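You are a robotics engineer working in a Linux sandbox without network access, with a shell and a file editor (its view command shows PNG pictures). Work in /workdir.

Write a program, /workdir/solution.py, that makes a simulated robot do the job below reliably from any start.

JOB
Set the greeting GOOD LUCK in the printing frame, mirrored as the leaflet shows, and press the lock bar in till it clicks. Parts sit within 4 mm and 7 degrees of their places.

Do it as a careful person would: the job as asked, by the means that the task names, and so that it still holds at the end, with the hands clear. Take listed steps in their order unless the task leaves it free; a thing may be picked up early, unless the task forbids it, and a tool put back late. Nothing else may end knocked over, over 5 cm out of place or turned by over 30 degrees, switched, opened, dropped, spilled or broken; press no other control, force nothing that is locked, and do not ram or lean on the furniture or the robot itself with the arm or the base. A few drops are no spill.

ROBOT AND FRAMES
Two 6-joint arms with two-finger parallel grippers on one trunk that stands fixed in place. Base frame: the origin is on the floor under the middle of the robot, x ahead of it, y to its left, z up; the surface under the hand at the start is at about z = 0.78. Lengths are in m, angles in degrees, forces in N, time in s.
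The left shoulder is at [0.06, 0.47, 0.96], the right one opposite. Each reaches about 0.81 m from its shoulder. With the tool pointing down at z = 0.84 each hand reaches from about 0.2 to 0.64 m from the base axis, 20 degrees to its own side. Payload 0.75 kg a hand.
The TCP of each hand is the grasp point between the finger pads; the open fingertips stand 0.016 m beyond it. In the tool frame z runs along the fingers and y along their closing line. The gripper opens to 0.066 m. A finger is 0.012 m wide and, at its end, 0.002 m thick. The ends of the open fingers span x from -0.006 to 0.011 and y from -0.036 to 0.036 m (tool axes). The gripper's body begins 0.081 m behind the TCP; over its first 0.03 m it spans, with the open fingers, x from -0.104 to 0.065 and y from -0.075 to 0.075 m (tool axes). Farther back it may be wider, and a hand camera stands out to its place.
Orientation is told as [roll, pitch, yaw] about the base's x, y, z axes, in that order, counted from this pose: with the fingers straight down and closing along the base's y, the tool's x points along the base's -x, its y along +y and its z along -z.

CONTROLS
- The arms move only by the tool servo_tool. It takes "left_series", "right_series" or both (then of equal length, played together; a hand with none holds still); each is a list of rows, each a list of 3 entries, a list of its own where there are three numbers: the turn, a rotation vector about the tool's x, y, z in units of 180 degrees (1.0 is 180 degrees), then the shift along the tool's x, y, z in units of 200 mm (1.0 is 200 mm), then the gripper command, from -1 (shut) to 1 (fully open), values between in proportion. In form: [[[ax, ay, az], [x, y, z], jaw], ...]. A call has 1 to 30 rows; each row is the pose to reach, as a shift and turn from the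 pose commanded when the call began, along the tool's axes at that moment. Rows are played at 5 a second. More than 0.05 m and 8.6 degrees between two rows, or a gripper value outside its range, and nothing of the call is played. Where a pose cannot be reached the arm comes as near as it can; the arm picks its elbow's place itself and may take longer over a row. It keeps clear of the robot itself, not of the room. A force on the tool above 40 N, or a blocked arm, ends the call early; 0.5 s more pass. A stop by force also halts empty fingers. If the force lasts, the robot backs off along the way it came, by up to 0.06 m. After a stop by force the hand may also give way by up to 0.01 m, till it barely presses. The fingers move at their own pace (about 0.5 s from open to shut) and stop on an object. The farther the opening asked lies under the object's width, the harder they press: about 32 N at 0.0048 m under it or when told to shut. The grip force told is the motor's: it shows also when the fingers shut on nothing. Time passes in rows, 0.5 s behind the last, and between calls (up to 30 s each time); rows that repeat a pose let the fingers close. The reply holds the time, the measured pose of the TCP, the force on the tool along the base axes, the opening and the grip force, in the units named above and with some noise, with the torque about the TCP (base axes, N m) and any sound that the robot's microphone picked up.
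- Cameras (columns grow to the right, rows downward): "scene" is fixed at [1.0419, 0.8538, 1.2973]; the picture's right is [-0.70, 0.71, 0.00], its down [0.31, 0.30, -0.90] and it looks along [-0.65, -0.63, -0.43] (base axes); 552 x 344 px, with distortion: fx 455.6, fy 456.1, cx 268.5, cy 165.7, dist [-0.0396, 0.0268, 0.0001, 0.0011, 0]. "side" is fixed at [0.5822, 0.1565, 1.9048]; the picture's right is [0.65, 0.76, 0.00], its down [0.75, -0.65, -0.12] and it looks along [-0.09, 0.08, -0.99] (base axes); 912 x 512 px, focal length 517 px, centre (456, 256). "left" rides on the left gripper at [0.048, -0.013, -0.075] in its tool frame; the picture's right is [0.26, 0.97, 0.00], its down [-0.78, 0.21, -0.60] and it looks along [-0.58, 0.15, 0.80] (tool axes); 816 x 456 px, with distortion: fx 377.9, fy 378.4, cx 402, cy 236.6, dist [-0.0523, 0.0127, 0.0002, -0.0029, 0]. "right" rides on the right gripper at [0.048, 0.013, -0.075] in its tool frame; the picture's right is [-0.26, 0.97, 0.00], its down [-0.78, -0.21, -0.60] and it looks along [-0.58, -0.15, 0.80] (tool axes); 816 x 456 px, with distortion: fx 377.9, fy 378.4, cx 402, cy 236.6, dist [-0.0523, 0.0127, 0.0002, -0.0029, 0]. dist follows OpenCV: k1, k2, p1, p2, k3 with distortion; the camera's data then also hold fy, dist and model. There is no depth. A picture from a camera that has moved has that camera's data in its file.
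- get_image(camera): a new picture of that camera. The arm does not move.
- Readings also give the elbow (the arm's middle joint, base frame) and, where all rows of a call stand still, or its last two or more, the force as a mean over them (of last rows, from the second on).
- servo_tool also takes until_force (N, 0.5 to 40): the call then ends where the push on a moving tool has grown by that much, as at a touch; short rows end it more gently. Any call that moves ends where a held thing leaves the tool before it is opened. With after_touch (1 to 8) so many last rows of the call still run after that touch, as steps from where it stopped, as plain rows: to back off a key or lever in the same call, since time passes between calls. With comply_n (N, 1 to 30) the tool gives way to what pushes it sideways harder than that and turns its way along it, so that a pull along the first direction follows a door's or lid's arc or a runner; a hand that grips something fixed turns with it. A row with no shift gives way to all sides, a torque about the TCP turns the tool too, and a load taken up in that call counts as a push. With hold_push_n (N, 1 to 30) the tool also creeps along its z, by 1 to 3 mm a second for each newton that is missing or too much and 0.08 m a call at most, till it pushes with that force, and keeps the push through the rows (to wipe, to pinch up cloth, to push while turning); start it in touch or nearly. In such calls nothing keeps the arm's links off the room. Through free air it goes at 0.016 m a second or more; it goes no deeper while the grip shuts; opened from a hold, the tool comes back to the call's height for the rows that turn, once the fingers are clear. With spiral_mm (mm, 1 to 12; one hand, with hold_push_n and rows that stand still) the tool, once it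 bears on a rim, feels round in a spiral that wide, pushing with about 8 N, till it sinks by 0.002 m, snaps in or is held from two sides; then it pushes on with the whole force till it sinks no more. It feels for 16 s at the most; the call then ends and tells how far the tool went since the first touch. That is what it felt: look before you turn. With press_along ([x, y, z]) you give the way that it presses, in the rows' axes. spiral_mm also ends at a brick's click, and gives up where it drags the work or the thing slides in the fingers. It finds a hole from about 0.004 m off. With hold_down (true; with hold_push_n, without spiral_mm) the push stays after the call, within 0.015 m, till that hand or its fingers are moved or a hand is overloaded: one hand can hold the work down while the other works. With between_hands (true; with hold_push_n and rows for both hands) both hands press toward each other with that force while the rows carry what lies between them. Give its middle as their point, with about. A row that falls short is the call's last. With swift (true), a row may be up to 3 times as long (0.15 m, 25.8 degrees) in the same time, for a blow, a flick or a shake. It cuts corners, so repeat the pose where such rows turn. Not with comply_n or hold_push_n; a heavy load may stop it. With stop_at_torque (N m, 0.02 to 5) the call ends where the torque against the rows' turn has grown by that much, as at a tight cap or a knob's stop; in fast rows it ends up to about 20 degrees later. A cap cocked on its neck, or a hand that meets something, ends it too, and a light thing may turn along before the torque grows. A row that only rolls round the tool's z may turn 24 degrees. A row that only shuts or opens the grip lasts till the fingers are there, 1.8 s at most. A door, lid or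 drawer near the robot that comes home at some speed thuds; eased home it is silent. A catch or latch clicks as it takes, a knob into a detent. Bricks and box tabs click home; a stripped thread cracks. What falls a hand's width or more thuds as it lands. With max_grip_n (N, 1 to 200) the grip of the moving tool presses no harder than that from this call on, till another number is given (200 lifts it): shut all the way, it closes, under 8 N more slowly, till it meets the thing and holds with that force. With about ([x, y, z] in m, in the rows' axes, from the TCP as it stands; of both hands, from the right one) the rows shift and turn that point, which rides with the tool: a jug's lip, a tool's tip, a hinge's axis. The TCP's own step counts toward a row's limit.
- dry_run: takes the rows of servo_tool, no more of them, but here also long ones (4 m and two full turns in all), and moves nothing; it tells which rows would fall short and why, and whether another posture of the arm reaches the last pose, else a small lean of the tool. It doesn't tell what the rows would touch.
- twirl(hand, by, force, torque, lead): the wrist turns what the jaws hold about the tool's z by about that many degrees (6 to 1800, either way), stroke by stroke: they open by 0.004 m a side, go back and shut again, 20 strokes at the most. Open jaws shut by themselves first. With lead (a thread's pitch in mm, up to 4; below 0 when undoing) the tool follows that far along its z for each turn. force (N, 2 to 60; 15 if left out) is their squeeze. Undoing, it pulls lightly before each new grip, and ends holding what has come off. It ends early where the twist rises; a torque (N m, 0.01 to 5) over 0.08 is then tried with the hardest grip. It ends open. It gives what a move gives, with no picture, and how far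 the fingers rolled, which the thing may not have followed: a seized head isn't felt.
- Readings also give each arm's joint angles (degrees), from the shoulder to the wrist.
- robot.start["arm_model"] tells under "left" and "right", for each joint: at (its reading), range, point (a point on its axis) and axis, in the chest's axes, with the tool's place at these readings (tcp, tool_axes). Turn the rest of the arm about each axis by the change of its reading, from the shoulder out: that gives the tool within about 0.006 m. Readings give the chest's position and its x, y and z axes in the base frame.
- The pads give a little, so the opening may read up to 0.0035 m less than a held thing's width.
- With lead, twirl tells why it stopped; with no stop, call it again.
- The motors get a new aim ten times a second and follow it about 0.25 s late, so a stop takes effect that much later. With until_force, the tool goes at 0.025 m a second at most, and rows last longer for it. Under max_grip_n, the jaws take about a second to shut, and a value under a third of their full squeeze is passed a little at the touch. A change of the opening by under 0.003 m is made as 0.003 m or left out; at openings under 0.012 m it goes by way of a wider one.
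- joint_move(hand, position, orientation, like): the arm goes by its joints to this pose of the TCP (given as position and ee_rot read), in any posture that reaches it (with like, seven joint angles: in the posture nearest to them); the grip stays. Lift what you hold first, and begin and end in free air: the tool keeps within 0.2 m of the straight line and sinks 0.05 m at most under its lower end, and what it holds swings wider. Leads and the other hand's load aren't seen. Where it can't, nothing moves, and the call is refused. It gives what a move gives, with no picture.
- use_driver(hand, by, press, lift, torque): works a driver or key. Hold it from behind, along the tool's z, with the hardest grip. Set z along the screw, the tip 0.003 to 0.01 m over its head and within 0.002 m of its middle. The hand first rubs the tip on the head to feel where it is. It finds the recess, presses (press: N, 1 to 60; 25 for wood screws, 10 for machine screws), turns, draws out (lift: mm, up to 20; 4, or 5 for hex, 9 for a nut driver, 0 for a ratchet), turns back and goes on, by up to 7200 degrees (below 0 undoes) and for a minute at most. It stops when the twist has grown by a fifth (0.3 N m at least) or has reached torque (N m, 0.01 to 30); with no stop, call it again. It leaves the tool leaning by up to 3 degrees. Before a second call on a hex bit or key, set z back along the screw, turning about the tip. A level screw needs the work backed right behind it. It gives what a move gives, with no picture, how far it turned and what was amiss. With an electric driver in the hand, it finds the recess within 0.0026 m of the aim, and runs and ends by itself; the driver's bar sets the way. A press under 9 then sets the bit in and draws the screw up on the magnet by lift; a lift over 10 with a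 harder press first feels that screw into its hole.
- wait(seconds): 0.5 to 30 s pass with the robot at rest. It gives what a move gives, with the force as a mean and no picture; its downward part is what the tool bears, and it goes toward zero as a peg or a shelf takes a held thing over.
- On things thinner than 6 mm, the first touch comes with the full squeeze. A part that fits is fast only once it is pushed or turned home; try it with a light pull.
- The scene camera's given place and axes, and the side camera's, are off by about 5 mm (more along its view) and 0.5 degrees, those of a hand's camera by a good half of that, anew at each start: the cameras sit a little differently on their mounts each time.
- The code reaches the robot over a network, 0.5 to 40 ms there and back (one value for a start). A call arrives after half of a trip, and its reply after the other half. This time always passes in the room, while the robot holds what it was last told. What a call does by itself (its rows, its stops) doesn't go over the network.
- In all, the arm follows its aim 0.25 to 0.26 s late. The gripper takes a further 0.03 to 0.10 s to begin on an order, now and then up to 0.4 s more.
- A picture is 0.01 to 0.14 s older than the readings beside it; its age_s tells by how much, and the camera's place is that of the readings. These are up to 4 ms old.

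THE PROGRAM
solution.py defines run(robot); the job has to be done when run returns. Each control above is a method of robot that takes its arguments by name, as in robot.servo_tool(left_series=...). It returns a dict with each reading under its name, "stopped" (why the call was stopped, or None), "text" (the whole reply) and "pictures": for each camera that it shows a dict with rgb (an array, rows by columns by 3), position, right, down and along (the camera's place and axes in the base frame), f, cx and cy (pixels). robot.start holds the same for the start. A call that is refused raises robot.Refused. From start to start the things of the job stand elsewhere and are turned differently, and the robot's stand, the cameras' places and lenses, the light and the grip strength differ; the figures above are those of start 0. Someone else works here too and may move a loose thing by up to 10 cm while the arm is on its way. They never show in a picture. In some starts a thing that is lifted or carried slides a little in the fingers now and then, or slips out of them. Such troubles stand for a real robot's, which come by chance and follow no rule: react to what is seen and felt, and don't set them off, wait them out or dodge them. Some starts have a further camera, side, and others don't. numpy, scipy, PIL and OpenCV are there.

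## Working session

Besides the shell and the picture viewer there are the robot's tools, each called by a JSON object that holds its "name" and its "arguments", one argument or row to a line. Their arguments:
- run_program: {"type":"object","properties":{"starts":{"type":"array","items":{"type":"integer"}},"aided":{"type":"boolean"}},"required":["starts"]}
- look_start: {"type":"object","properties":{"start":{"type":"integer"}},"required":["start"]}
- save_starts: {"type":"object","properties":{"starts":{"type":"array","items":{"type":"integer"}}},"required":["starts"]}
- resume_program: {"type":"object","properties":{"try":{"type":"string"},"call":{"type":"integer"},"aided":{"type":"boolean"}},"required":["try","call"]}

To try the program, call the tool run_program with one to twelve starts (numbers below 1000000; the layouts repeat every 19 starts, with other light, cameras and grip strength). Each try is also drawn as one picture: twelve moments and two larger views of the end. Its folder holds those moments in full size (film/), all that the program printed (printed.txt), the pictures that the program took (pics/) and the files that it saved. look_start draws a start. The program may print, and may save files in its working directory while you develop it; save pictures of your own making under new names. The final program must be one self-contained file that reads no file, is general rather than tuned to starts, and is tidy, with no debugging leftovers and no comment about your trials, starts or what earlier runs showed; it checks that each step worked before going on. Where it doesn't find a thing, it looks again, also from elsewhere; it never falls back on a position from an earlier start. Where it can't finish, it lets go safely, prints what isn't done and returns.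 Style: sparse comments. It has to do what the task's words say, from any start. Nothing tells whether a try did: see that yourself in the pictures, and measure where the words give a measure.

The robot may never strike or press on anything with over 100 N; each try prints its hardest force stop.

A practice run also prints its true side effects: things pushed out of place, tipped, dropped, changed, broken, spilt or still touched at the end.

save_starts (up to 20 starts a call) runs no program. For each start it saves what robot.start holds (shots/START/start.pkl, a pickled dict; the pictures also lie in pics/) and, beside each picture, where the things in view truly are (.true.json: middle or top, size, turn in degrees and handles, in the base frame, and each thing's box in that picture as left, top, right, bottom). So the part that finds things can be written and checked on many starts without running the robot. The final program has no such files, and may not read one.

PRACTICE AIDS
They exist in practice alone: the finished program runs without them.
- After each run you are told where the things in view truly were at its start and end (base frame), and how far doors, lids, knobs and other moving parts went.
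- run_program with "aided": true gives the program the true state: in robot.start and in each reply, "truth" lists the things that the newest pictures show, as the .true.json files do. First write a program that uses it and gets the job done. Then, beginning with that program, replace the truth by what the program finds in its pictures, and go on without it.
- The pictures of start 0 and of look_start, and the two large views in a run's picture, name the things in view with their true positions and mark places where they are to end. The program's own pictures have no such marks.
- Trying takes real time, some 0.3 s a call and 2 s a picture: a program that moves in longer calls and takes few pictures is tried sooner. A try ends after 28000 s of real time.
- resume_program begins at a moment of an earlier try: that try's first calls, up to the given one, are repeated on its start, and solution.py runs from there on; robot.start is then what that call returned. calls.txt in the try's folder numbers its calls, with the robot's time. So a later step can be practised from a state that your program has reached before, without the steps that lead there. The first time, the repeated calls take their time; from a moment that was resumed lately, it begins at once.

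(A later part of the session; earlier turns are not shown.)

{"name": "run_program", "arguments": {
  "starts": [5],
  "aided": true
}}

```text
start 5: the program ran to its end; ended at 9 s after 18 calls; force stops 0; side effects: none; picture: runs/004_start5/film.png
truly, at the start (base frame, m): printing frame middle [0.511, -0.089, 0.797], turned -48.0 degrees; letter g block middle [0.585, -0.277, 0.793], turned -80.0 degrees; letter o block middle [0.402, -0.27, 0.801], turned -119.0 degrees; letter o block middle [0.477, 0.06, 0.801], turned -175.0 degrees; letter d block middle [0.572, 0.06, 0.796], turned -119.0 degrees; letter l block middle [0.44, 0.196, 0.801], turned 94.0 degrees; letter u block middle [0.54, 0.115, 0.801], turned 121.0 degrees; letter c block middle [0.58, 0.174, 0.793], turned -109.0 degrees; letter k block middle [0.516, 0.039, 0.801], turned 85.0 degrees; spacer bar middle [0.387, -0.009, 0.797], turned 70.0 degrees; lock bar middle [0.346, -0.123, 0.798], turned -111.0 degrees; letter q block middle [0.387, 0.103, 0.801], turned -98.0 degrees; letter t block middle [0.451, 0.103, 0.801], turned -83.0 degrees; project board middle [0.447, -0.05, 0.784], turned -90.0 degrees; letter p block middle [0.515, -0.263, 0.801], turned -88.0 degrees; card offcut middle [0.666, 0.087, 0.783], its own corners [[0.678, 0.131, 0.783], [0.622, 0.075, 0.783], [0.654, 0.043, 0.783], [0.71, 0.1, 0.783]], 100% lying open
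truly, at the end (base frame, m): printing frame middle [0.511, -0.089, 0.797], turned -48.0 degrees; letter g block middle [0.585, -0.277, 0.793], turned -80.0 degrees; letter o block middle [0.402, -0.27, 0.801], turned -119.0 degrees; letter o block middle [0.477, 0.06, 0.801], turned -175.0 degrees; letter d block middle [0.572, 0.06, 0.796], turned -119.0 degrees; letter l block middle [0.44, 0.196, 0.801], turned 94.0 degrees; letter u block middle [0.54, 0.115, 0.801], turned 121.0 degrees; letter c block middle [0.58, 0.174, 0.793], turned -109.0 degrees; letter k block middle [0.516, 0.039, 0.801], turned 85.0 degrees; spacer bar middle [0.387, -0.009, 0.797], turned 70.0 degrees; lock bar middle [0.346, -0.123, 0.798], turned -111.0 degrees; leaflet middle [0.448, 0.434, 0.913], turned -91.0 degrees; project board middle [0.447, -0.05, 0.784], turned -90.0 degrees; letter p block middle [0.515, -0.263, 0.801], turned -88.0 degrees; letter q block middle [0.387, 0.103, 0.801], turned -98.0 degrees; blank card middle [0.69, 0.38, 0.78], its own corners [[0.616, 0.429, 0.78], [0.624, 0.321, 0.78], [0.764, 0.331, 0.78], [0.756, 0.439, 0.78]], 100% lying open
[0.2997, 0.2487, 1.0135] [1.3, -9.0, 14.6] [48.0, -7.6, 0.0, 108.0, -8.8, 76.7, 64.5] None
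[0.2996, 0.3004, 0.9752] [1.1, -24.0, 14.8] [50.1, -16.4, 0.0, 127.3, -25.2, 61.9, 75.7] None
[0.2998, 0.3592, 0.9769] [0.9, -24.5, 14.7] [40.1, -25.2, 0.0, 134.4, -23.9, 59.1, 65.1] None
[0.3187, 0.3312, 0.9192] [0.2, -24.7, 15.1] [42.1, -13.1, 0.0, 136.4, -29.0, 46.8, 75.5] None
[0.344, 0.3141, 0.875] [1.1, -24.3, 14.5] [41.2, -1.2, 0.0, 134.0, -33.8, 38.9, 81.1] None
[0.3292, 0.4004, 0.8967] [0.9, -24.4, 14.7] [26.2, -15.5, 0.0, 144.0, -28.2, 36.6, 61.7] None
[0.3348, 0.4508, 0.9109] [1.0, -23.7, 14.5] [12.2, -19.8, 0.0, 144.0, -19.2, 36.4, 40.3] None
[0.346, 0.4502, 0.9601] [0.9, -23.7, 14.5] [11.7, -23.2, 0.0, 135.9, -15.1, 47.1, 34.7] None
```

```bash
cd /workdir; ls runs/004_start5/pics; python3 -c "
import cv2,numpy as np,glob
fs=sorted(glob.glob('runs/004_start5/pics/0*_left.png'))[1:]
ims=[cv2.imread(f)[::-1,::-1] for f in fs]
cv2.imwrite('pics/leaf_a.png',np.vstack([np.hstack(ims[r*2:r*2+2]) for r in range(2)]))
cv2.imwrite('pics/leaf_b.png',np.vstack([np.hstack(ims[4+r*2:4+r*2+2]) for r in range(2)]))
"
```

```text
000_left.json
000_left.png
000_right.json
000_right.png
000_scene.json
000_scene.png
000_side.json
000_side.png
002_left.json
002_left.png
004_left.json
004_left.png
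006_left.json
006_left.png
009_left.json
009_left.png
011_left.json
011_left.png
013_left.json
013_left.png
015_left.json
015_left.png
017_left.json
017_left.png
018_scene.json
018_scene.png
019_side.json
019_side.png
```

View /workdir/pics/leaf_a.png

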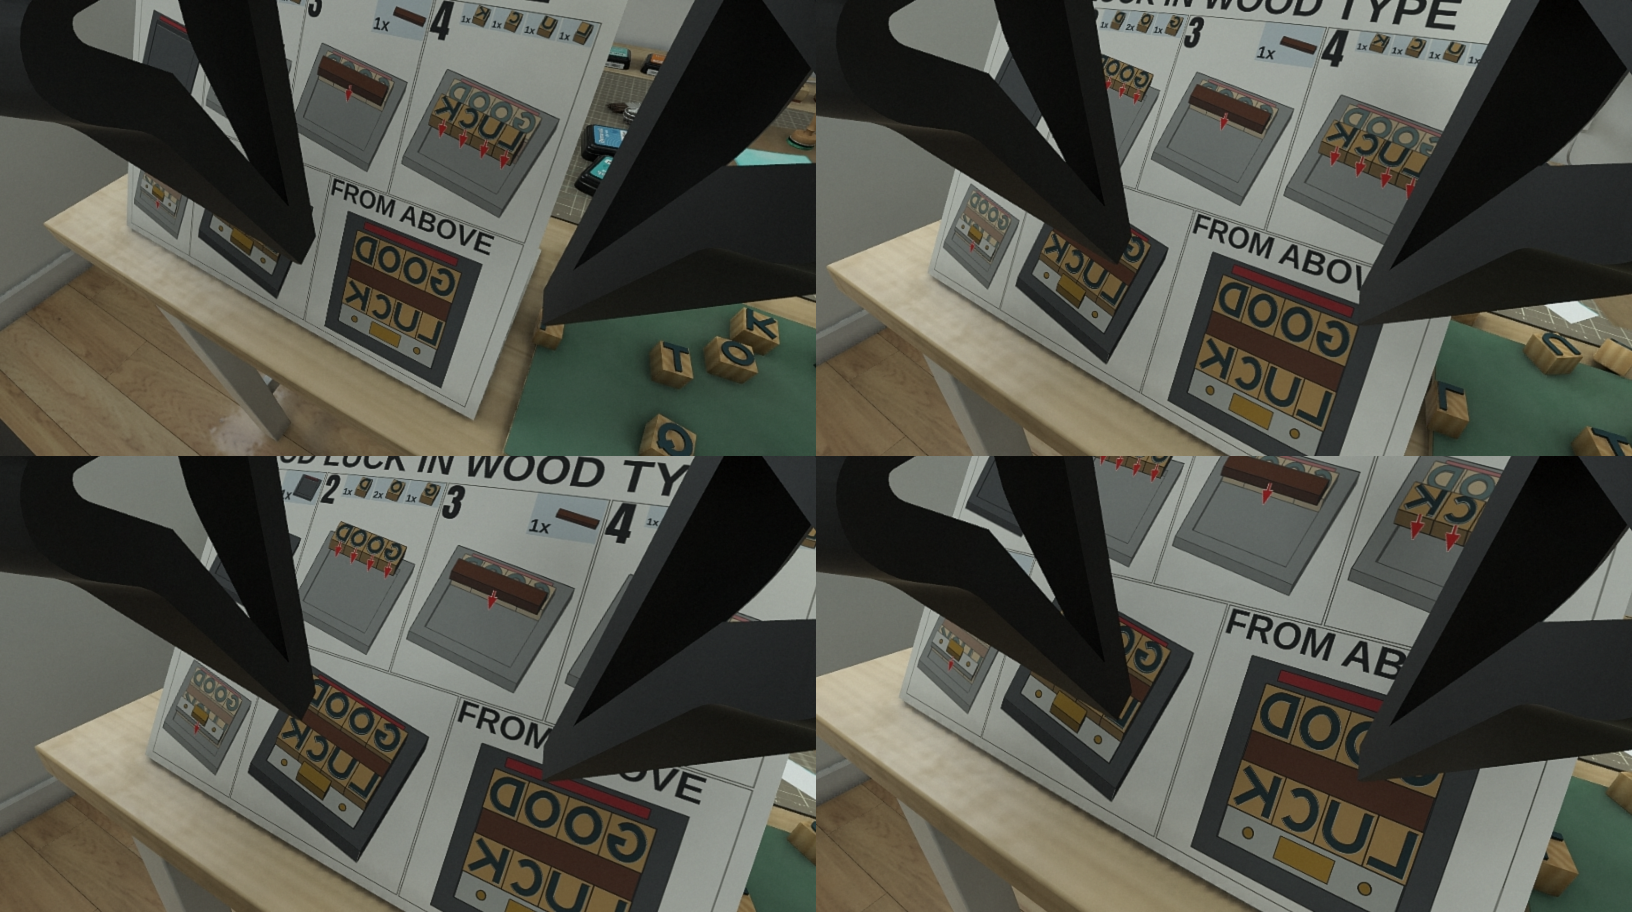

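View /workdir/pics/leaf_b.png

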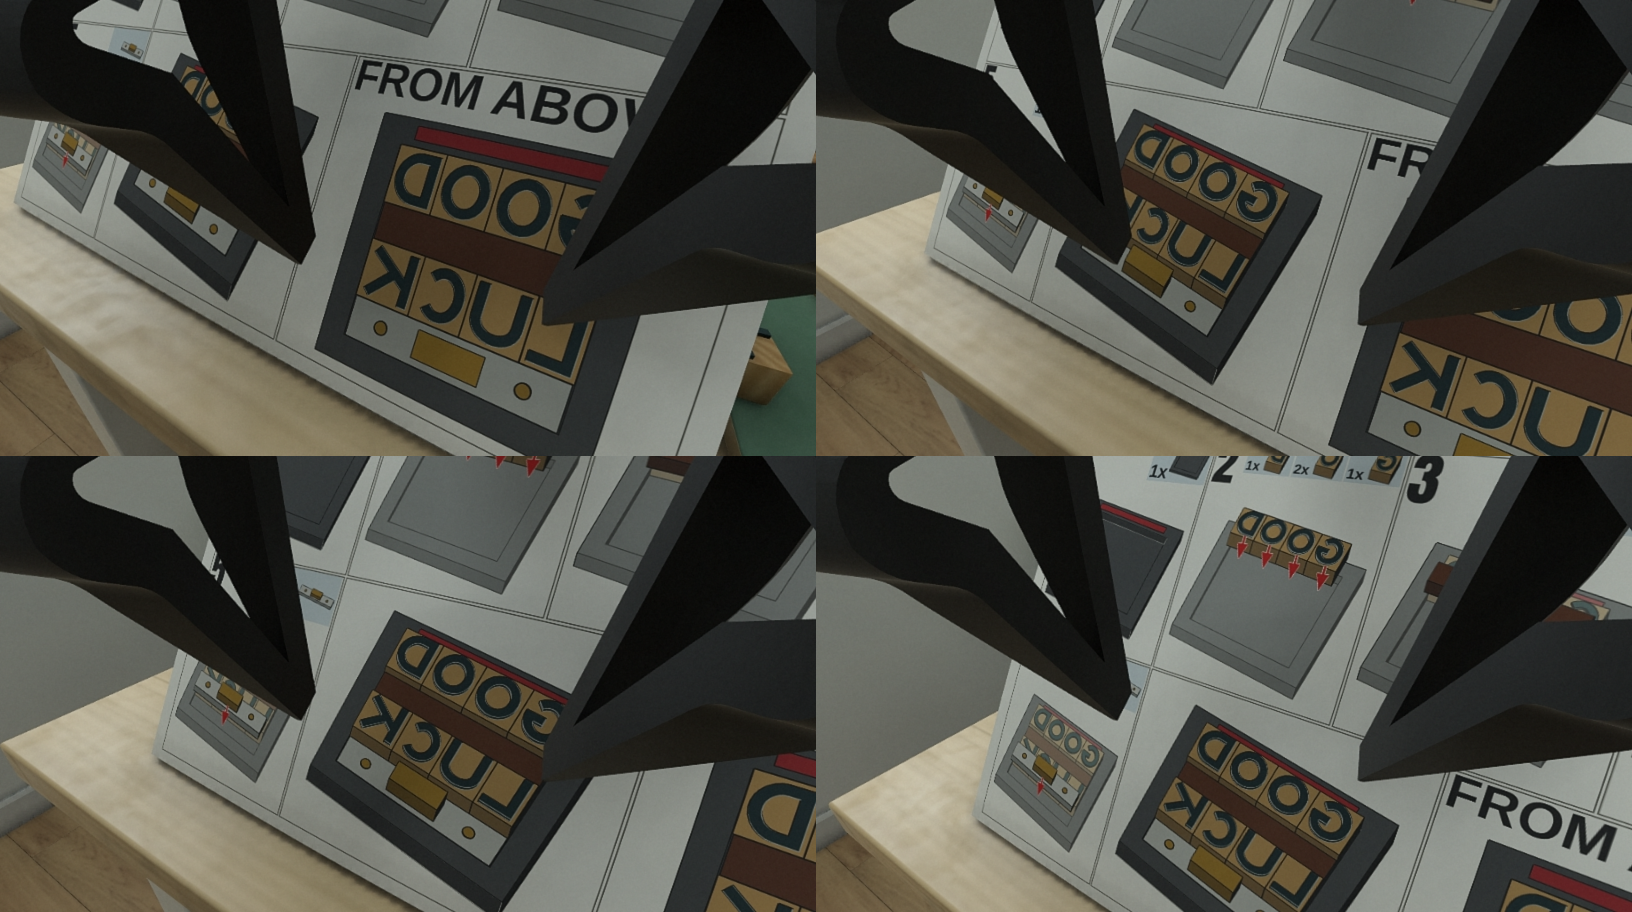

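```bash
mkdir -p /workdir/dev; cd /workdir; cat > solution.py <<'E'
import numpy as np, cv2, pickle, time
from scipy.spatial.transform import Rotation as Rot
R0=np.diag([-1.,1,-1])
def rot_of(e): return Rot.from_euler('xyz',e,degrees=True).as_matrix()@R0
def run(robot):
    log=[]
    hand='left'
    st={}
    def rec(tag,r):
        d={k:v for k,v in r.items() if k not in('pictures','truth')}
        d['cmd']=(st['p'].copy(),st['R'].copy()); d['tag']=tag; d['wall']=time.time()
        d['npics']=list(r.get('pictures',{}).keys())
        log.append(d)
        print(tag,r['time_s'],np.round((np.array(r[hand+'_position'])-st['p'])*1000,1),np.round(Rot.from_matrix(rot_of(r[hand+'_ee_rot'])@st['R'].T).as_rotvec(degrees=True),1),r[hand+'_position'],r[hand+'_force'],d['npics'],r['stopped'])
    def go(p,e):
        r=robot.joint_move(hand=hand,position=list(map(float,p)),orientation=list(map(float,e)))
        st['p']=np.array(p,float); st['R']=rot_of(e); rec('jm',r)
    def mv(ds,tag,jaw=1):
        rows=[[[0,0,0],list(map(float,st['R'].T@np.array(d)/0.2)),jaw] for d in ds]
        r=robot.servo_tool(left_series=rows)
        st['p']=st['p']+np.array(ds[-1]); rec(tag,r); return r
    go([0.36,0.1,0.90],[0,0,0])
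    r=mv([[0,0,0]],'still'); print(r['text']); print(r.keys())
    r=robot.wait(seconds=2); rec('wait',r); print(r['text'])
    for ax in range(3):
        for sgn,n in((1,12),(-1,20),(1,8)):
            for i in range(n):
                d=np.zeros(3); d[ax]=sgn*0.001
                mv([d],f'ax{ax}{sgn:+d}')
    r=robot.wait(seconds=3); rec('wait',r)
    print(robot.dry_run(left_series=[[[0,0,0],[-2,0,0],1]])['text'])
    pickle.dump((robot.start['arm_model'],log),open('log.pkl','wb'))
E
```

```text
(no output)
```

{"name": "run_program", "arguments": {
  "starts": [4]
}}

```text
start 4: the program ran to its end; ended at 96 s after 125 calls; force stops 0; side effects: none; picture: runs/005_start4/film.png
truly, at the start (base frame, m): printing frame middle [0.46, 0.135, 0.797], turned -18.0 degrees; letter g block middle [0.33, -0.156, 0.801], turned 40.0 degrees; letter o block middle [0.35, -0.002, 0.801], turned 65.0 degrees; letter o block middle [0.39, 0.29, 0.801], turned 28.0 degrees; letter d block middle [0.262, -0.148, 0.801], turned -32.0 degrees; letter l block middle [0.26, 0.264, 0.801], turned 92.0 degrees; letter u block middle [0.436, 0.03, 0.801], turned -37.0 degrees; letter c block middle [0.258, 0.142, 0.801], turned 25.0 degrees; letter k block middle [0.366, -0.078, 0.801], turned -115.0 degrees; spacer bar middle [0.3, 0.196, 0.797], turned -25.0 degrees; lock bar middle [0.304, 0.091, 0.798], turned 96.0 degrees; letter t block middle [0.37, 0.244, 0.801], turned -87.0 degrees; letter q block middle [0.307, 0.249, 0.801], turned -102.0 degrees; project board middle [0.356, 0.092, 0.784], turned -94.0 degrees; card offcut middle [0.566, 0.237, 0.783], its own corners [[0.578, 0.281, 0.783], [0.522, 0.225, 0.783], [0.554, 0.193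, 0.783], [0.61, 0.25, 0.783]], 100% lying open; letter p block middle [0.41, -0.125, 0.801], turned -92.0 degrees
truly, at the end (base frame, m): printing frame middle [0.46, 0.135, 0.797], turned -18.0 degrees; letter g block middle [0.33, -0.156, 0.801], turned 40.0 degrees; letter o block middle [0.35, -0.002, 0.801], turned 65.0 degrees; letter o block middle [0.39, 0.29, 0.801], turned 28.0 degrees; letter d block middle [0.262, -0.148, 0.801], turned -32.0 degrees; letter l block middle [0.26, 0.264, 0.801], turned 92.0 degrees; letter u block middle [0.436, 0.03, 0.801], turned -37.0 degrees; letter c block middle [0.258, 0.142, 0.801], turned 25.0 degrees; letter k block middle [0.366, -0.078, 0.801], turned -115.0 degrees; spacer bar middle [0.3, 0.196, 0.797], turned -25.0 degrees; lock bar middle [0.304, 0.091, 0.798], turned 96.0 degrees; project board middle [0.356, 0.092, 0.784], turned -94.0 degrees; letter t block middle [0.37, 0.244, 0.801], turned -87.0 degrees; letter q block middle [0.307, 0.249, 0.801], turned -102.0 degrees; letter p block middle [0.41, -0.125, 0.801], turned -92.0 degrees; card offcut middle [0.566, 0.237, 0.783], its own corners [[0.578, 0.281, 0.783], [0.522, 0.225, 0.783], [0.554, 0.193, 0.783], [0.61, 0.25, 0.783]], 100% lying open
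] [0.3563, 0.1032, 0.8938] [1.4, -1.2, -1.4] [] None
ax2-1 76.6 [ -3.5   2.9 -12.1] [ 1.4  1.2 -0.1] [0.3565, 0.1029, 0.8939] [-0.1, 0.1, -1.0] [] None
ax2-1 77.3 [ -3.    2.8 -10.8] [ 1.3  1.1 -0.1] [0.357, 0.1028, 0.8942] [-0.7, 0.8, 0.1] [] None
ax2-1 78.0 [-2.3  2.1 -9.8] [ 1.1  1.  -0.1] [0.3577, 0.1021, 0.8942] [1.4, -1.7, 0.1] [] None
ax2-1 78.8 [-1.9  1.6 -8.8] [ 1.   0.9 -0.1] [0.3581, 0.1016, 0.8942] [2.3, -1.7, 0.9] [] None
ax2-1 79.5 [-1.8  1.2 -8. ] [ 0.8  0.7 -0.1] [0.3582, 0.1012, 0.894] [1.0, -1.0, 1.3] [] None
ax2-1 80.2 [-1.4  0.7 -7.1] [ 0.7  0.6 -0.1] [0.3586, 0.1007, 0.8939] [2.0, -2.0, 1.4] [] None
ax2-1 81.0 [-1.4  0.8 -7. ] [ 0.7  0.6 -0.1] [0.3586, 0.1008, 0.893] [2.0, -3.2, 1.7] [] None
ax2-1 81.7 [-1.5  1.  -6.6] [ 0.6  0.6 -0.1] [0.3585, 0.101, 0.8924] [1.1, -2.2, 2.0] [] None
ax2-1 82.5 [-1.5  1.  -6.2] [ 0.6  0.6 -0.1] [0.3585, 0.101, 0.8918] [1.8, -2.7, 1.3] [] None
ax2-1 83.2 [-1.5  0.9 -6.2] [ 0.6  0.6 -0.1] [0.3585, 0.1009, 0.8908] [1.8, -2.0, 2.2] [] None
ax2-1 83.9 [-1.7  1.2 -5.9] [ 0.5  0.5 -0.1] [0.3583, 0.1012, 0.8901] [2.4, -1.3, 1.7] [] None
ax2-1 84.7 [-1.8  1.3 -5.1] [ 0.5  0.5 -0.1] [0.3582, 0.1013, 0.8899] [0.1, -0.6, 1.4] [] None
ax2-1 85.4 [-1.4  0.8 -4.2] [ 0.4  0.4 -0.1] [0.3586, 0.1008, 0.8898] [-0.2, 0.4, 1.8] [] None
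ax2-1 86.1 [-1.6  0.9 -4. ] [ 0.4  0.4 -0.1] [0.3584, 0.1009, 0.889] [0.5, -2.2, 1.7] [] None
ax2-1 86.9 [-1.8  1.  -4.2] [ 0.4  0.4 -0.1] [0.3582, 0.101, 0.8878] [1.1, -0.6, 1.7] [] None
ax2+1 87.6 [-1.8  1.1 -5.3] [ 0.4  0.4 -0.1] [0.3582, 0.1011, 0.8877] [-0.5, -0.8, 2.4] [] None
ax2+1 88.3 [-1.8  1.2 -6.4] [ 0.4  0.4 -0.1] [0.3582, 0.1012, 0.8876] [-2.2, 3.8, 0.1] [] None
ax2+1 89.1 [-2.1  1.9 -7.3] [ 0.5  0.5 -0.1] [0.3579, 0.1019, 0.8877] [-2.3, 2.3, -0.8] [] None
ax2+1 89.8 [-2.2  2.1 -8.3] [ 0.6  0.6 -0.1] [0.3578, 0.1021, 0.8877] [-2.2, 2.5, -1.1] [] None
ax2+1 90.6 [-2.5  2.4 -9.3] [ 0.7  0.6 -0.1] [0.3575, 0.1024, 0.8877] [-2.0, 1.1, -1.4] [] None
ax2+1 91.3 [ -2.9   2.9 -10.4] [ 0.9  0.8 -0.1] [0.3571, 0.1029, 0.8876] [-3.4, 3.9, -1.7] [] None
ax2+1 92.0 [ -3.1   3.1 -11.2] [ 0.9  0.8 -0.1] [0.3569, 0.1031, 0.8878] [-1.1, 3.0, -1.6] [] None
ax2+1 92.8 [ -3.4   3.4 -12.1] [ 1.   0.9 -0.1] [0.3566, 0.1034, 0.8879] [-1.0, 2.0, -2.4] [] None
wait 96.3 [ -2.9   3.2 -11.4] [ 1.   0.9 -0.1] [0.3571, 0.1032, 0.8886] [-0.5, 1.6, -0.9] [] None
left hand would fall short: row 1 (row 1: the arm is stretched; short by 0.241 m and 0.0 degrees; no clear posture reaches the last pose from here)
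```

```bash
cd /workdir; ls runs/005*/ ; ls runs/005*/pics | wc -l; cat runs/005*/printed.txt
```

```text
calls.txt
film
film.png
log.pkl
pics
printed.txt
solution.py
8
jm 1.1 [-4.7  3.6 -6.1] [ 0.9  0.9 -0.4] [0.3553, 0.1036, 0.8939] [-3.9, 5.1, 0.2] [] None
still 1.9 [-4.4  3.3 -6.3] [ 0.9  0.8 -0.4] [0.3556, 0.1033, 0.8937] [-3.6, 5.5, -0.3] [] None
time_s: 1.9
left_position: [0.3556, 0.1033, 0.8937]
left_ee_rot: [0.9, 0.8, -0.4]
left_force: [-3.6, 5.5, -0.3]
left_mean force: [-4.41, 5.06, 0.34]
left_torque: [0.1, 0.1, -0.06]
left_width: 0.066
left_finger_force: 0.1
left_joint angles: [51.1, 28.1, 0.0, 82.1, 0.1, 71.1, 50.6]
left_elbow: [0.182, 0.3189, 1.1971]
right_position: [0.2711, -0.0985, 1.0606]
right_ee_rot: [-0.7, 0.4, 0.2]
right_force: [-0.8, -2.2, -1.2]
right_mean force: [-1.32, -2.19, -1.83]
right_torque: [0.14, -0.08, 0.0]
right_width: 0.066
right_finger_force: 0.1
right_joint angles: [60.4, 14.2, 0.0, 71.2, 0.1, 95.4, 60.1]
right_elbow: [0.125, -0.356, 1.236]
left joints allow a turn about the tool's z of: [220.0, -120.0]
chest position: [-0.0, 0.0, 0.96]
chest axes: [[1.0, 0.0, 0.0], [0.0, 1.0, 0.0], [0.0, 0.0, 1.0]]
dict_keys(['stopped', 'text', 'time_s', 'left_position', 'left_ee_rot', 'left_force', 'left_mean force', 'left_torque', 'left_width', 'left_finger_force', 'left_joint angles', 'left_elbow', 'right_position', 'right_ee_rot', 'right_force', 'right_mean force', 'right_torque', 'right_width', 'right_finger_force', 'right_joint angles', 'right_elbow', "left joints allow a turn about the tool's z of", 'chest position', 'chest axes', 'pictures'])
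wait 4.4 [-4.   2.9 -6.4] [ 0.8  0.8 -0.4] [0.356, 0.1029, 0.8936] [-4.0, 3.8, -0.3] [] None
time_s: 4.4
left_position: [0.356, 0.1029, 0.8936]
left_ee_rot: [0.8, 0.8, -0.4]
left_force: [-4.0, 3.8, -0.3]
left_mean force: [-3.62, 4.47, 0.52]
left_torque: [0.08, 0.12, -0.01]
left_width: 0.066
left_finger_force: 0.2
left_joint angles: [51.1, 28.1, 0.0, 82.0, 0.1, 71.1, 50.6]
left_elbow: [0.182, 0.3189, 1.1971]
right_position: [0.271, -0.0985, 1.0607]
right_ee_rot: [-0.7, 0.4, 0.3]
right_force: [-1.1, -1.6, -1.3]
right_mean force: [-0.77, -2.01, -1.32]
right_torque: [0.16, -0.03, 0.03]
right_width: 0.066
right_finger_force: 0.0
right_joint angles: [60.4, 14.2, 0.0, 71.2, 0.1, 95.5, 60.1]
right_elbow: [0.125, -0.356, 1.236]
chest position: [-0.0, 0.0, 0.96]
chest axes: [[1.0, 0.0, 0.0], [0.0, 1.0, 0.0], [0.0, 0.0, 1.0]]
ax0+1 5.2 [-4.6  3.1 -7.1] [ 0.9  0.8 -0.4] [0.3564, 0.1031, 0.8929] [-4.1, 3.8, 0.5] [] None
ax0+1 5.9 [-3.9  2.4 -6.9] [ 0.7  0.7 -0.3] [0.3581, 0.1024, 0.8931] [-3.4, 3.6, 0.1] [] None
ax0+1 6.6 [-3.5  2.2 -6.4] [ 0.6  0.6 -0.2] [0.3595, 0.1022, 0.8936] [-3.9, 4.8, -0.3] [] None
ax0+1 7.3 [-4.4  2.2 -6.3] [ 0.6  0.6 -0.1] [0.3596, 0.1022, 0.8937] [-4.3, 5.5, -0.1] [] None
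ax0+1 8.1 [-4.3  2.7 -6.1] [ 0.6  0.6 -0.1] [0.3607, 0.1027, 0.8939] [-3.4, 5.2, -0.1] [] None
ax0+1 8.8 [-4.   1.6 -6.3] [ 0.5  0.6 -0.1] [0.362, 0.1016, 0.8937] [-4.8, 5.9, -1.5] [] None
ax0+1 9.6 [-3.6  2.2 -5.9] [ 0.5  0.6 -0.1] [0.3634, 0.1022, 0.8941] [-4.9, 6.5, -0.5] [] None
ax0+1 10.3 [-4.   1.9 -6.5] [ 0.5  0.6 -0.1] [0.364, 0.1019, 0.8935] [-4.5, 5.9, -0.9] [] None
ax0+1 11.0 [-3.2  2.6 -6.6] [ 0.5  0.6 -0. ] [0.3658, 0.1026, 0.8934] [-4.1, 6.1, -1.1] [] None
ax0+1 11.8 [-3.5  2.4 -5.9] [ 0.5  0.6 -0.1] [0.3665, 0.1024, 0.8941] [-4.4, 5.3, -0.1] [] None
ax0+1 12.5 [-3.8  2.  -6.3] [ 0.6  0.6 -0.1] [0.3672, 0.102, 0.8937] [-4.5, 5.3, -0.3] [] None
ax0+1 13.2 [-4.2  1.8 -6.5] [ 0.5  0.6 -0.1] [0.3678, 0.1018, 0.8935] [-4.4, 5.8, -0.6] [] None
ax0-1 14.0 [-3.2  1.8 -6.5] [ 0.5  0.6 -0. ] [0.3678, 0.1018, 0.8935] [-5.3, 5.1, -0.1] [] None
ax0-1 14.7 [-2.1  1.7 -6.5] [ 0.5  0.6 -0. ] [0.3679, 0.1017, 0.8935] [-1.4, 1.0, 1.2] [] None
ax0-1 15.5 [-1.1  1.7 -6.5] [ 0.5  0.6 -0. ] [0.3679, 0.1017, 0.8935] [-1.0, 1.8, 1.3] [] None
ax0-1 16.2 [ 0.   1.7 -6.6] [ 0.5  0.6 -0. ] [0.368, 0.1017, 0.8934] [1.3, -1.8, 2.0] [] None
ax0-1 16.9 [ 0.5  2.1 -7.9] [ 0.7  0.7 -0. ] [0.3675, 0.1021, 0.8921] [2.6, -2.9, 1.6] [] None
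ax0-1 17.7 [ 0.3  2.8 -9.1] [ 0.8  0.8 -0.1] [0.3663, 0.1028, 0.8909] [2.6, -3.7, 1.1] [] None
ax0-1 18.4 [ 0.6  2.7 -9.4] [ 0.8  0.8 -0.1] [0.3656, 0.1027, 0.8906] [3.3, -3.7, 0.6] [] None
ax0-1 19.1 [ -0.5   2.6 -11.2] [ 1.   0.9 -0.2] [0.3635, 0.1026, 0.8888] [4.0, -4.6, 1.1] [] None
ax0-1 19.9 [ -0.4   2.4 -11.7] [ 1.   1.  -0.1] [0.3626, 0.1024, 0.8883] [3.8, -4.5, 0.1] [] None
ax0-1 20.6 [ -0.4   2.7 -12.4] [ 1.2  1.1 -0.1] [0.3616, 0.1027, 0.8876] [4.4, -5.2, 0.4] [] None
ax0-1 21.4 [ -1.3   3.4 -14.6] [ 1.3  1.2 -0.2] [0.3597, 0.1034, 0.8854] [4.1, -6.4, -1.9] [] None
ax0-1 22.1 [ -0.8   3.1 -15. ] [ 1.4  1.2 -0.1] [0.3592, 0.1031, 0.885] [5.7, -5.6, -1.3] [] None
ax0-1 22.8 [ -1.6   4.  -16.6] [ 1.6  1.4 -0.1] [0.3574, 0.104, 0.8834] [6.8, -6.8, -1.5] [] None
ax0-1 23.6 [ -1.    3.5 -16.6] [ 1.5  1.4 -0.1] [0.357, 0.1035, 0.8834] [4.7, -5.5, -0.6] [] None
ax0-1 24.3 [ -0.7   3.7 -16.8] [ 1.5  1.4 -0.1] [0.3563, 0.1037, 0.8832] [6.3, -7.2, -0.8] [] None
ax0-1 25.0 [ -0.8   3.7 -17.1] [ 1.5  1.3 -0.1] [0.3552, 0.1037, 0.8829] [6.4, -7.0, -1.3] [] None
ax0-1 25.8 [ -1.8   2.9 -16.4] [ 1.5  1.3 -0.1] [0.3532, 0.1029, 0.8836] [5.4, -6.1, -0.8] [] None
ax0-1 26.5 [ -1.2   2.9 -16.4] [ 1.5  1.3 -0.1] [0.3528, 0.1029, 0.8836] [5.8, -7.9, -1.6] [] None
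ax0-1 27.2 [ -0.7   2.9 -16.4] [ 1.5  1.3 -0.1] [0.3523, 0.1029, 0.8836] [5.1, -7.2, -0.7] [] None
ax0-1 28.0 [ -1.1   2.5 -16.2] [ 1.5  1.3 -0.1] [0.3509, 0.1025, 0.8838] [4.7, -7.4, -0.7] [] None
ax0+1 28.7 [ -2.2   2.6 -16.1] [ 1.5  1.3 -0.1] [0.3508, 0.1026, 0.8839] [3.9, -5.1, -1.0] [] None
ax0+1 29.4 [ -3.2   2.6 -16. ] [ 1.5  1.3 -0.1] [0.3508, 0.1026, 0.884] [4.4, -6.7, -1.1] [] None
ax0+1 30.2 [ -4.1   2.6 -15.9] [ 1.5  1.3 -0.1] [0.3509, 0.1026, 0.8841] [1.9, -2.9, -2.0] [] None
ax0+1 30.9 [ -4.3   2.9 -15.5] [ 1.4  1.3 -0. ] [0.3517, 0.1029, 0.8845] [-0.7, -0.2, -3.7] [] None
ax0+1 31.6 [ -5.    3.  -15.6] [ 1.4  1.2 -0. ] [0.352, 0.103, 0.8844] [-0.3, -0.2, -1.1] [] None
ax0+1 32.4 [ -3.6   3.6 -14.3] [ 1.3  1.1 -0. ] [0.3544, 0.1036, 0.8857] [-2.0, 2.4, -2.1] [] None
ax0+1 33.1 [ -4.5   3.5 -14.1] [ 1.2  1.1 -0. ] [0.3545, 0.1035, 0.8859] [-2.6, 1.2, -2.0] [] None
ax0+1 33.9 [ -4.4   2.6 -12.2] [ 1.1  1.  -0.1] [0.3556, 0.1026, 0.8878] [-2.3, 3.1, -1.4] [] None
ax1+1 34.6 [ -4.1   1.7 -12.1] [ 1.1  1.  -0.1] [0.3559, 0.1027, 0.8879] [-1.4, 2.5, -1.2] [] None
ax1+1 35.3 [ -3.1   1.5 -11.8] [ 1.1  1.  -0.1] [0.3569, 0.1035, 0.8882] [2.2, -2.0, -1.4] [] None
ax1+1 36.1 [ -3.1   0.5 -11.7] [ 1.1  1.  -0.1] [0.3569, 0.1035, 0.8883] [3.3, -4.0, -0.6] [] None
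ax1+1 36.8 [ -2.1   0.3 -11.9] [ 1.1  1.  -0.1] [0.3579, 0.1043, 0.8881] [3.3, -5.0, 0.2] [] None
ax1+1 37.5 [ -2.3   1.  -13.1] [ 1.3  1.1 -0.1] [0.3577, 0.106, 0.8869] [4.5, -5.4, -0.6] [] None
ax1+1 38.3 [ -1.9   1.1 -13.8] [ 1.3  1.2 -0.1] [0.3581, 0.1071, 0.8862] [4.7, -6.5, -1.0] [] None
ax1+1 39.0 [ -2.7   0.8 -15.4] [ 1.4  1.2 -0.1] [0.3573, 0.1078, 0.8846] [5.9, -6.0, -1.0] [] None
ax1+1 39.8 [ -2.1   1.4 -16.2] [ 1.5  1.3 -0.1] [0.3579, 0.1094, 0.8838] [5.8, -6.7, -1.2] [] None
ax1+1 40.5 [ -2.7   1.3 -16.2] [ 1.5  1.3 -0.1] [0.3573, 0.1103, 0.8838] [5.9, -6.2, -1.7] [] None
ax1+1 41.2 [ -2.4   1.9 -16.3] [ 1.5  1.3 -0. ] [0.3576, 0.1119, 0.8837] [5.4, -7.4, -1.3] [] None
ax1+1 42.0 [ -3.1   1.6 -16.4] [ 1.5  1.3 -0.1] [0.3569, 0.1126, 0.8836] [6.4, -7.6, -1.5] [] None
ax1+1 42.7 [ -2.3   2.2 -16.3] [ 1.5  1.3 -0. ] [0.3577, 0.1142, 0.8837] [5.4, -7.6, -1.4] [] None
ax1-1 43.4 [ -2.3   3.2 -16.2] [ 1.5  1.3 -0. ] [0.3577, 0.1142, 0.8838] [5.0, -5.1, -0.2] [] None
ax1-1 44.1 [ -2.3   4.2 -16. ] [ 1.5  1.3 -0. ] [0.3577, 0.1142, 0.884] [2.6, -2.4, -1.9] [] None
ax1-1 44.9 [ -2.3   5.2 -15.8] [ 1.4  1.3 -0. ] [0.3577, 0.1142, 0.8842] [0.7, -1.0, -2.7] [] None
ax1-1 45.6 [ -2.8   5.1 -15.1] [ 1.4  1.2 -0.1] [0.3572, 0.1131, 0.8849] [-0.5, 2.1, -2.7] [] None
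ax1-1 46.4 [ -2.7   5.  -14.4] [ 1.3  1.1 -0.1] [0.3573, 0.112, 0.8856] [-0.9, 1.5, -1.9] [] None
ax1-1 47.1 [ -2.6   4.2 -12.4] [ 1.   1.  -0.2] [0.3574, 0.1102, 0.8876] [-2.3, 2.4, -0.9] [] None
ax1-1 47.8 [ -2.5   3.6 -10.7] [ 0.9  0.8 -0.1] [0.3575, 0.1086, 0.8893] [-2.7, 3.9, -1.1] [] None
ax1-1 48.6 [-2.2  3.7 -9.7] [ 0.8  0.8 -0.1] [0.3578, 0.1077, 0.8903] [-2.7, 4.9, -1.2] [] None
ax1-1 49.3 [-1.9  4.1 -8.5] [ 0.8  0.7 -0.2] [0.3581, 0.1071, 0.8915] [-2.8, 4.1, -1.5] [] None
ax1-1 50.0 [-2.2  3.4 -7.5] [ 0.6  0.6 -0.1] [0.3578, 0.1054, 0.8925] [-3.6, 5.4, -0.7] [] None
ax1-1 50.8 [-2.4  3.2 -7.1] [ 0.6  0.6 -0.2] [0.3576, 0.1042, 0.8929] [-4.4, 5.3, 0.0] [] None
ax1-1 51.5 [-1.8  3.3 -7.1] [ 0.6  0.6 -0.2] [0.3582, 0.1033, 0.8929] [-3.4, 4.9, -0.5] [] None
ax1-1 52.3 [-1.6  3.6 -7.8] [ 0.6  0.6 -0.2] [0.3584, 0.1026, 0.8922] [-4.6, 5.9, -0.2] [] None
ax1-1 53.0 [-1.4  3.8 -7.7] [ 0.6  0.6 -0.1] [0.3586, 0.1018, 0.8923] [-4.6, 5.5, -1.0] [] None
ax1-1 53.7 [-1.1  3.7 -7.2] [ 0.6  0.6 -0.1] [0.3589, 0.1007, 0.8928] [-4.2, 5.7, 0.1] [] None
ax1-1 54.5 [-1.   4.5 -7.1] [ 0.6  0.6 -0.1] [0.359, 0.1005, 0.8929] [-4.1, 5.6, -0.7] [] None
ax1-1 55.2 [-2.   4.7 -6.7] [ 0.6  0.6 -0.1] [0.358, 0.0997, 0.8933] [-3.7, 4.9, -0.4] [] None
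ax1-1 55.9 [-1.6  4.7 -7.4] [ 0.6  0.5 -0.1] [0.3584, 0.0987, 0.8926] [-3.6, 5.9, -0.1] [] None
ax1-1 56.7 [-1.6  4.  -7. ] [ 0.6  0.5 -0.1] [0.3584, 0.097, 0.893] [-4.7, 5.6, -0.1] [] None
ax1-1 57.4 [-1.6  4.8 -6.8] [ 0.6  0.6 -0.1] [0.3584, 0.0968, 0.8932] [-4.6, 5.6, -0.9] [] None
ax1+1 58.1 [-1.6  3.7 -6.8] [ 0.6  0.5 -0.1] [0.3584, 0.0967, 0.8932] [-4.0, 5.2, -0.1] [] None
ax1+1 58.9 [-1.5  2.7 -6.7] [ 0.6  0.5 -0.1] [0.3585, 0.0967, 0.8933] [-2.3, 1.5, 0.0] [] None
ax1+1 59.6 [-1.5  1.7 -6.8] [ 0.6  0.6 -0.1] [0.3585, 0.0967, 0.8932] [-2.0, 1.9, 0.8] [] None
ax1+1 60.4 [-1.5  0.7 -6.8] [ 0.6  0.6 -0.1] [0.3585, 0.0967, 0.8932] [1.1, -1.4, 0.9] [] None
ax1+1 61.1 [-2.5  0.8 -7.8] [ 0.8  0.7 -0.1] [0.3575, 0.0978, 0.8922] [3.2, -3.8, 0.4] [] None
ax1+1 61.8 [-2.6  0.1 -8.8] [ 0.8  0.8 -0.1] [0.3574, 0.0981, 0.8912] [3.4, -3.8, 0.2] [] None
ax1+1 62.6 [-2.2  0.4 -9.9] [ 0.9  0.8 -0.1] [0.3578, 0.0994, 0.8901] [2.8, -4.2, 1.0] [] None
ax1+1 63.3 [ -2.4   0.3 -11.1] [ 1.   0.9 -0.1] [0.3576, 0.1003, 0.8889] [3.5, -4.2, 0.0] [] None
ax2+1 64.0 [ -2.4   0.4 -12.2] [ 1.   0.9 -0.1] [0.3576, 0.1004, 0.8888] [3.3, -3.3, -0.5] [] None
ax2+1 64.8 [ -2.6   0.6 -13.3] [ 1.   0.9 -0.1] [0.3574, 0.1006, 0.8887] [4.8, -5.4, -1.3] [] None
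ax2+1 65.5 [ -3.1   1.1 -14.2] [ 1.1  1.  -0.1] [0.3569, 0.1011, 0.8888] [1.7, -2.2, -1.4] [] None
ax2+1 66.3 [ -3.1   1.1 -15.1] [ 1.1  1.  -0.1] [0.3569, 0.1011, 0.8889] [2.9, -5.1, -1.4] [] None
ax2+1 67.0 [ -3.5   1.7 -16. ] [ 1.3  1.1 -0.1] [0.3565, 0.1017, 0.889] [1.5, -3.4, -2.3] [] None
ax2+1 67.7 [ -3.5   1.7 -16.8] [ 1.3  1.1 -0.1] [0.3565, 0.1017, 0.8892] [1.8, -3.8, -1.9] [] None
ax2+1 68.5 [ -4.    2.3 -17.6] [ 1.4  1.2 -0. ] [0.356, 0.1023, 0.8894] [0.8, -0.8, -2.0] [] None
ax2+1 69.2 [ -4.3   2.8 -18.4] [ 1.6  1.3 -0. ] [0.3557, 0.1028, 0.8896] [0.6, 0.0, -2.9] [] None
ax2+1 69.9 [ -4.5   3.3 -19.2] [ 1.6  1.4 -0. ] [0.3555, 0.1033, 0.8898] [2.0, -1.7, -2.8] [] None
ax2+1 70.7 [ -4.2   3.7 -19.1] [ 1.7  1.5 -0.1] [0.3558, 0.1037, 0.8909] [0.9, -0.2, -4.2] [] None
ax2+1 71.4 [ -4.1   3.5 -18.7] [ 1.6  1.4 -0.1] [0.3559, 0.1035, 0.8923] [3.2, -2.1, -2.8] [] None
ax2+1 72.2 [ -4.2   4.1 -19.2] [ 1.7  1.5 -0.1] [0.3558, 0.1041, 0.8928] [1.4, -2.0, -3.8] [] None
ax2-1 72.9 [ -4.1   4.  -17.9] [ 1.7  1.5 -0.1] [0.3559, 0.104, 0.8931] [0.6, -1.5, -4.8] [] None
ax2-1 73.6 [ -4.    3.9 -16.7] [ 1.7  1.5 -0.1] [0.356, 0.1039, 0.8933] [1.9, -1.5, -2.2] [] None
ax2-1 74.4 [ -4.2   3.7 -15.3] [ 1.7  1.4 -0.1] [0.3558, 0.1037, 0.8937] [1.8, -1.8, -0.8] [] None
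ax2-1 75.1 [ -3.9   3.4 -14.1] [ 1.6  1.3 -0.1] [0.3561, 0.1034, 0.8939] [1.8, -1.5, -1.1] [] None
ax2-1 75.8 [ -3.7   3.2 -13.2] [ 1.5  1.3 -0.1] [0.3563, 0.1032, 0.8938] [1.4, -1.2, -1.4] [] None
ax2-1 76.6 [ -3.5   2.9 -12.1] [ 1.4  1.2 -0.1] [0.3565, 0.1029, 0.8939] [-0.1, 0.1, -1.0] [] None
ax2-1 77.3 [ -3.    2.8 -10.8] [ 1.3  1.1 -0.1] [0.357, 0.1028, 0.8942] [-0.7, 0.8, 0.1] [] None
ax2-1 78.0 [-2.3  2.1 -9.8] [ 1.1  1.  -0.1] [0.3577, 0.1021, 0.8942] [1.4, -1.7, 0.1] [] None
ax2-1 78.8 [-1.9  1.6 -8.8] [ 1.   0.9 -0.1] [0.3581, 0.1016, 0.8942] [2.3, -1.7, 0.9] [] None
ax2-1 79.5 [-1.8  1.2 -8. ] [ 0.8  0.7 -0.1] [0.3582, 0.1012, 0.894] [1.0, -1.0, 1.3] [] None
ax2-1 80.2 [-1.4  0.7 -7.1] [ 0.7  0.6 -0.1] [0.3586, 0.1007, 0.8939] [2.0, -2.0, 1.4] [] None
ax2-1 81.0 [-1.4  0.8 -7. ] [ 0.7  0.6 -0.1] [0.3586, 0.1008, 0.893] [2.0, -3.2, 1.7] [] None
ax2-1 81.7 [-1.5  1.  -6.6] [ 0.6  0.6 -0.1] [0.3585, 0.101, 0.8924] [1.1, -2.2, 2.0] [] None
ax2-1 82.5 [-1.5  1.  -6.2] [ 0.6  0.6 -0.1] [0.3585, 0.101, 0.8918] [1.8, -2.7, 1.3] [] None
ax2-1 83.2 [-1.5  0.9 -6.2] [ 0.6  0.6 -0.1] [0.3585, 0.1009, 0.8908] [1.8, -2.0, 2.2] [] None
ax2-1 83.9 [-1.7  1.2 -5.9] [ 0.5  0.5 -0.1] [0.3583, 0.1012, 0.8901] [2.4, -1.3, 1.7] [] None
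ax2-1 84.7 [-1.8  1.3 -5.1] [ 0.5  0.5 -0.1] [0.3582, 0.1013, 0.8899] [0.1, -0.6, 1.4] [] None
ax2-1 85.4 [-1.4  0.8 -4.2] [ 0.4  0.4 -0.1] [0.3586, 0.1008, 0.8898] [-0.2, 0.4, 1.8] [] None
ax2-1 86.1 [-1.6  0.9 -4. ] [ 0.4  0.4 -0.1] [0.3584, 0.1009, 0.889] [0.5, -2.2, 1.7] [] None
ax2-1 86.9 [-1.8  1.  -4.2] [ 0.4  0.4 -0.1] [0.3582, 0.101, 0.8878] [1.1, -0.6, 1.7] [] None
ax2+1 87.6 [-1.8  1.1 -5.3] [ 0.4  0.4 -0.1] [0.3582, 0.1011, 0.8877] [-0.5, -0.8, 2.4] [] None
ax2+1 88.3 [-1.8  1.2 -6.4] [ 0.4  0.4 -0.1] [0.3582, 0.1012, 0.8876] [-2.2, 3.8, 0.1] [] None
ax2+1 89.1 [-2.1  1.9 -7.3] [ 0.5  0.5 -0.1] [0.3579, 0.1019, 0.8877] [-2.3, 2.3, -0.8] [] None
ax2+1 89.8 [-2.2  2.1 -8.3] [ 0.6  0.6 -0.1] [0.3578, 0.1021, 0.8877] [-2.2, 2.5, -1.1] [] None
ax2+1 90.6 [-2.5  2.4 -9.3] [ 0.7  0.6 -0.1] [0.3575, 0.1024, 0.8877] [-2.0, 1.1, -1.4] [] None
ax2+1 91.3 [ -2.9   2.9 -10.4] [ 0.9  0.8 -0.1] [0.3571, 0.1029, 0.8876] [-3.4, 3.9, -1.7] [] None
ax2+1 92.0 [ -3.1   3.1 -11.2] [ 0.9  0.8 -0.1] [0.3569, 0.1031, 0.8878] [-1.1, 3.0, -1.6] [] None
ax2+1 92.8 [ -3.4   3.4 -12.1] [ 1.   0.9 -0.1] [0.3566, 0.1034, 0.8879] [-1.0, 2.0, -2.4] [] None
wait 96.3 [ -2.9   3.2 -11.4] [ 1.   0.9 -0.1] [0.3571, 0.1032, 0.8886] [-0.5, 1.6, -0.9] [] None
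left hand would fall short: row 1 (row 1: the arm is stretched; short by 0.241 m and 0.0 degrees; no clear posture reaches the last pose from here)
```

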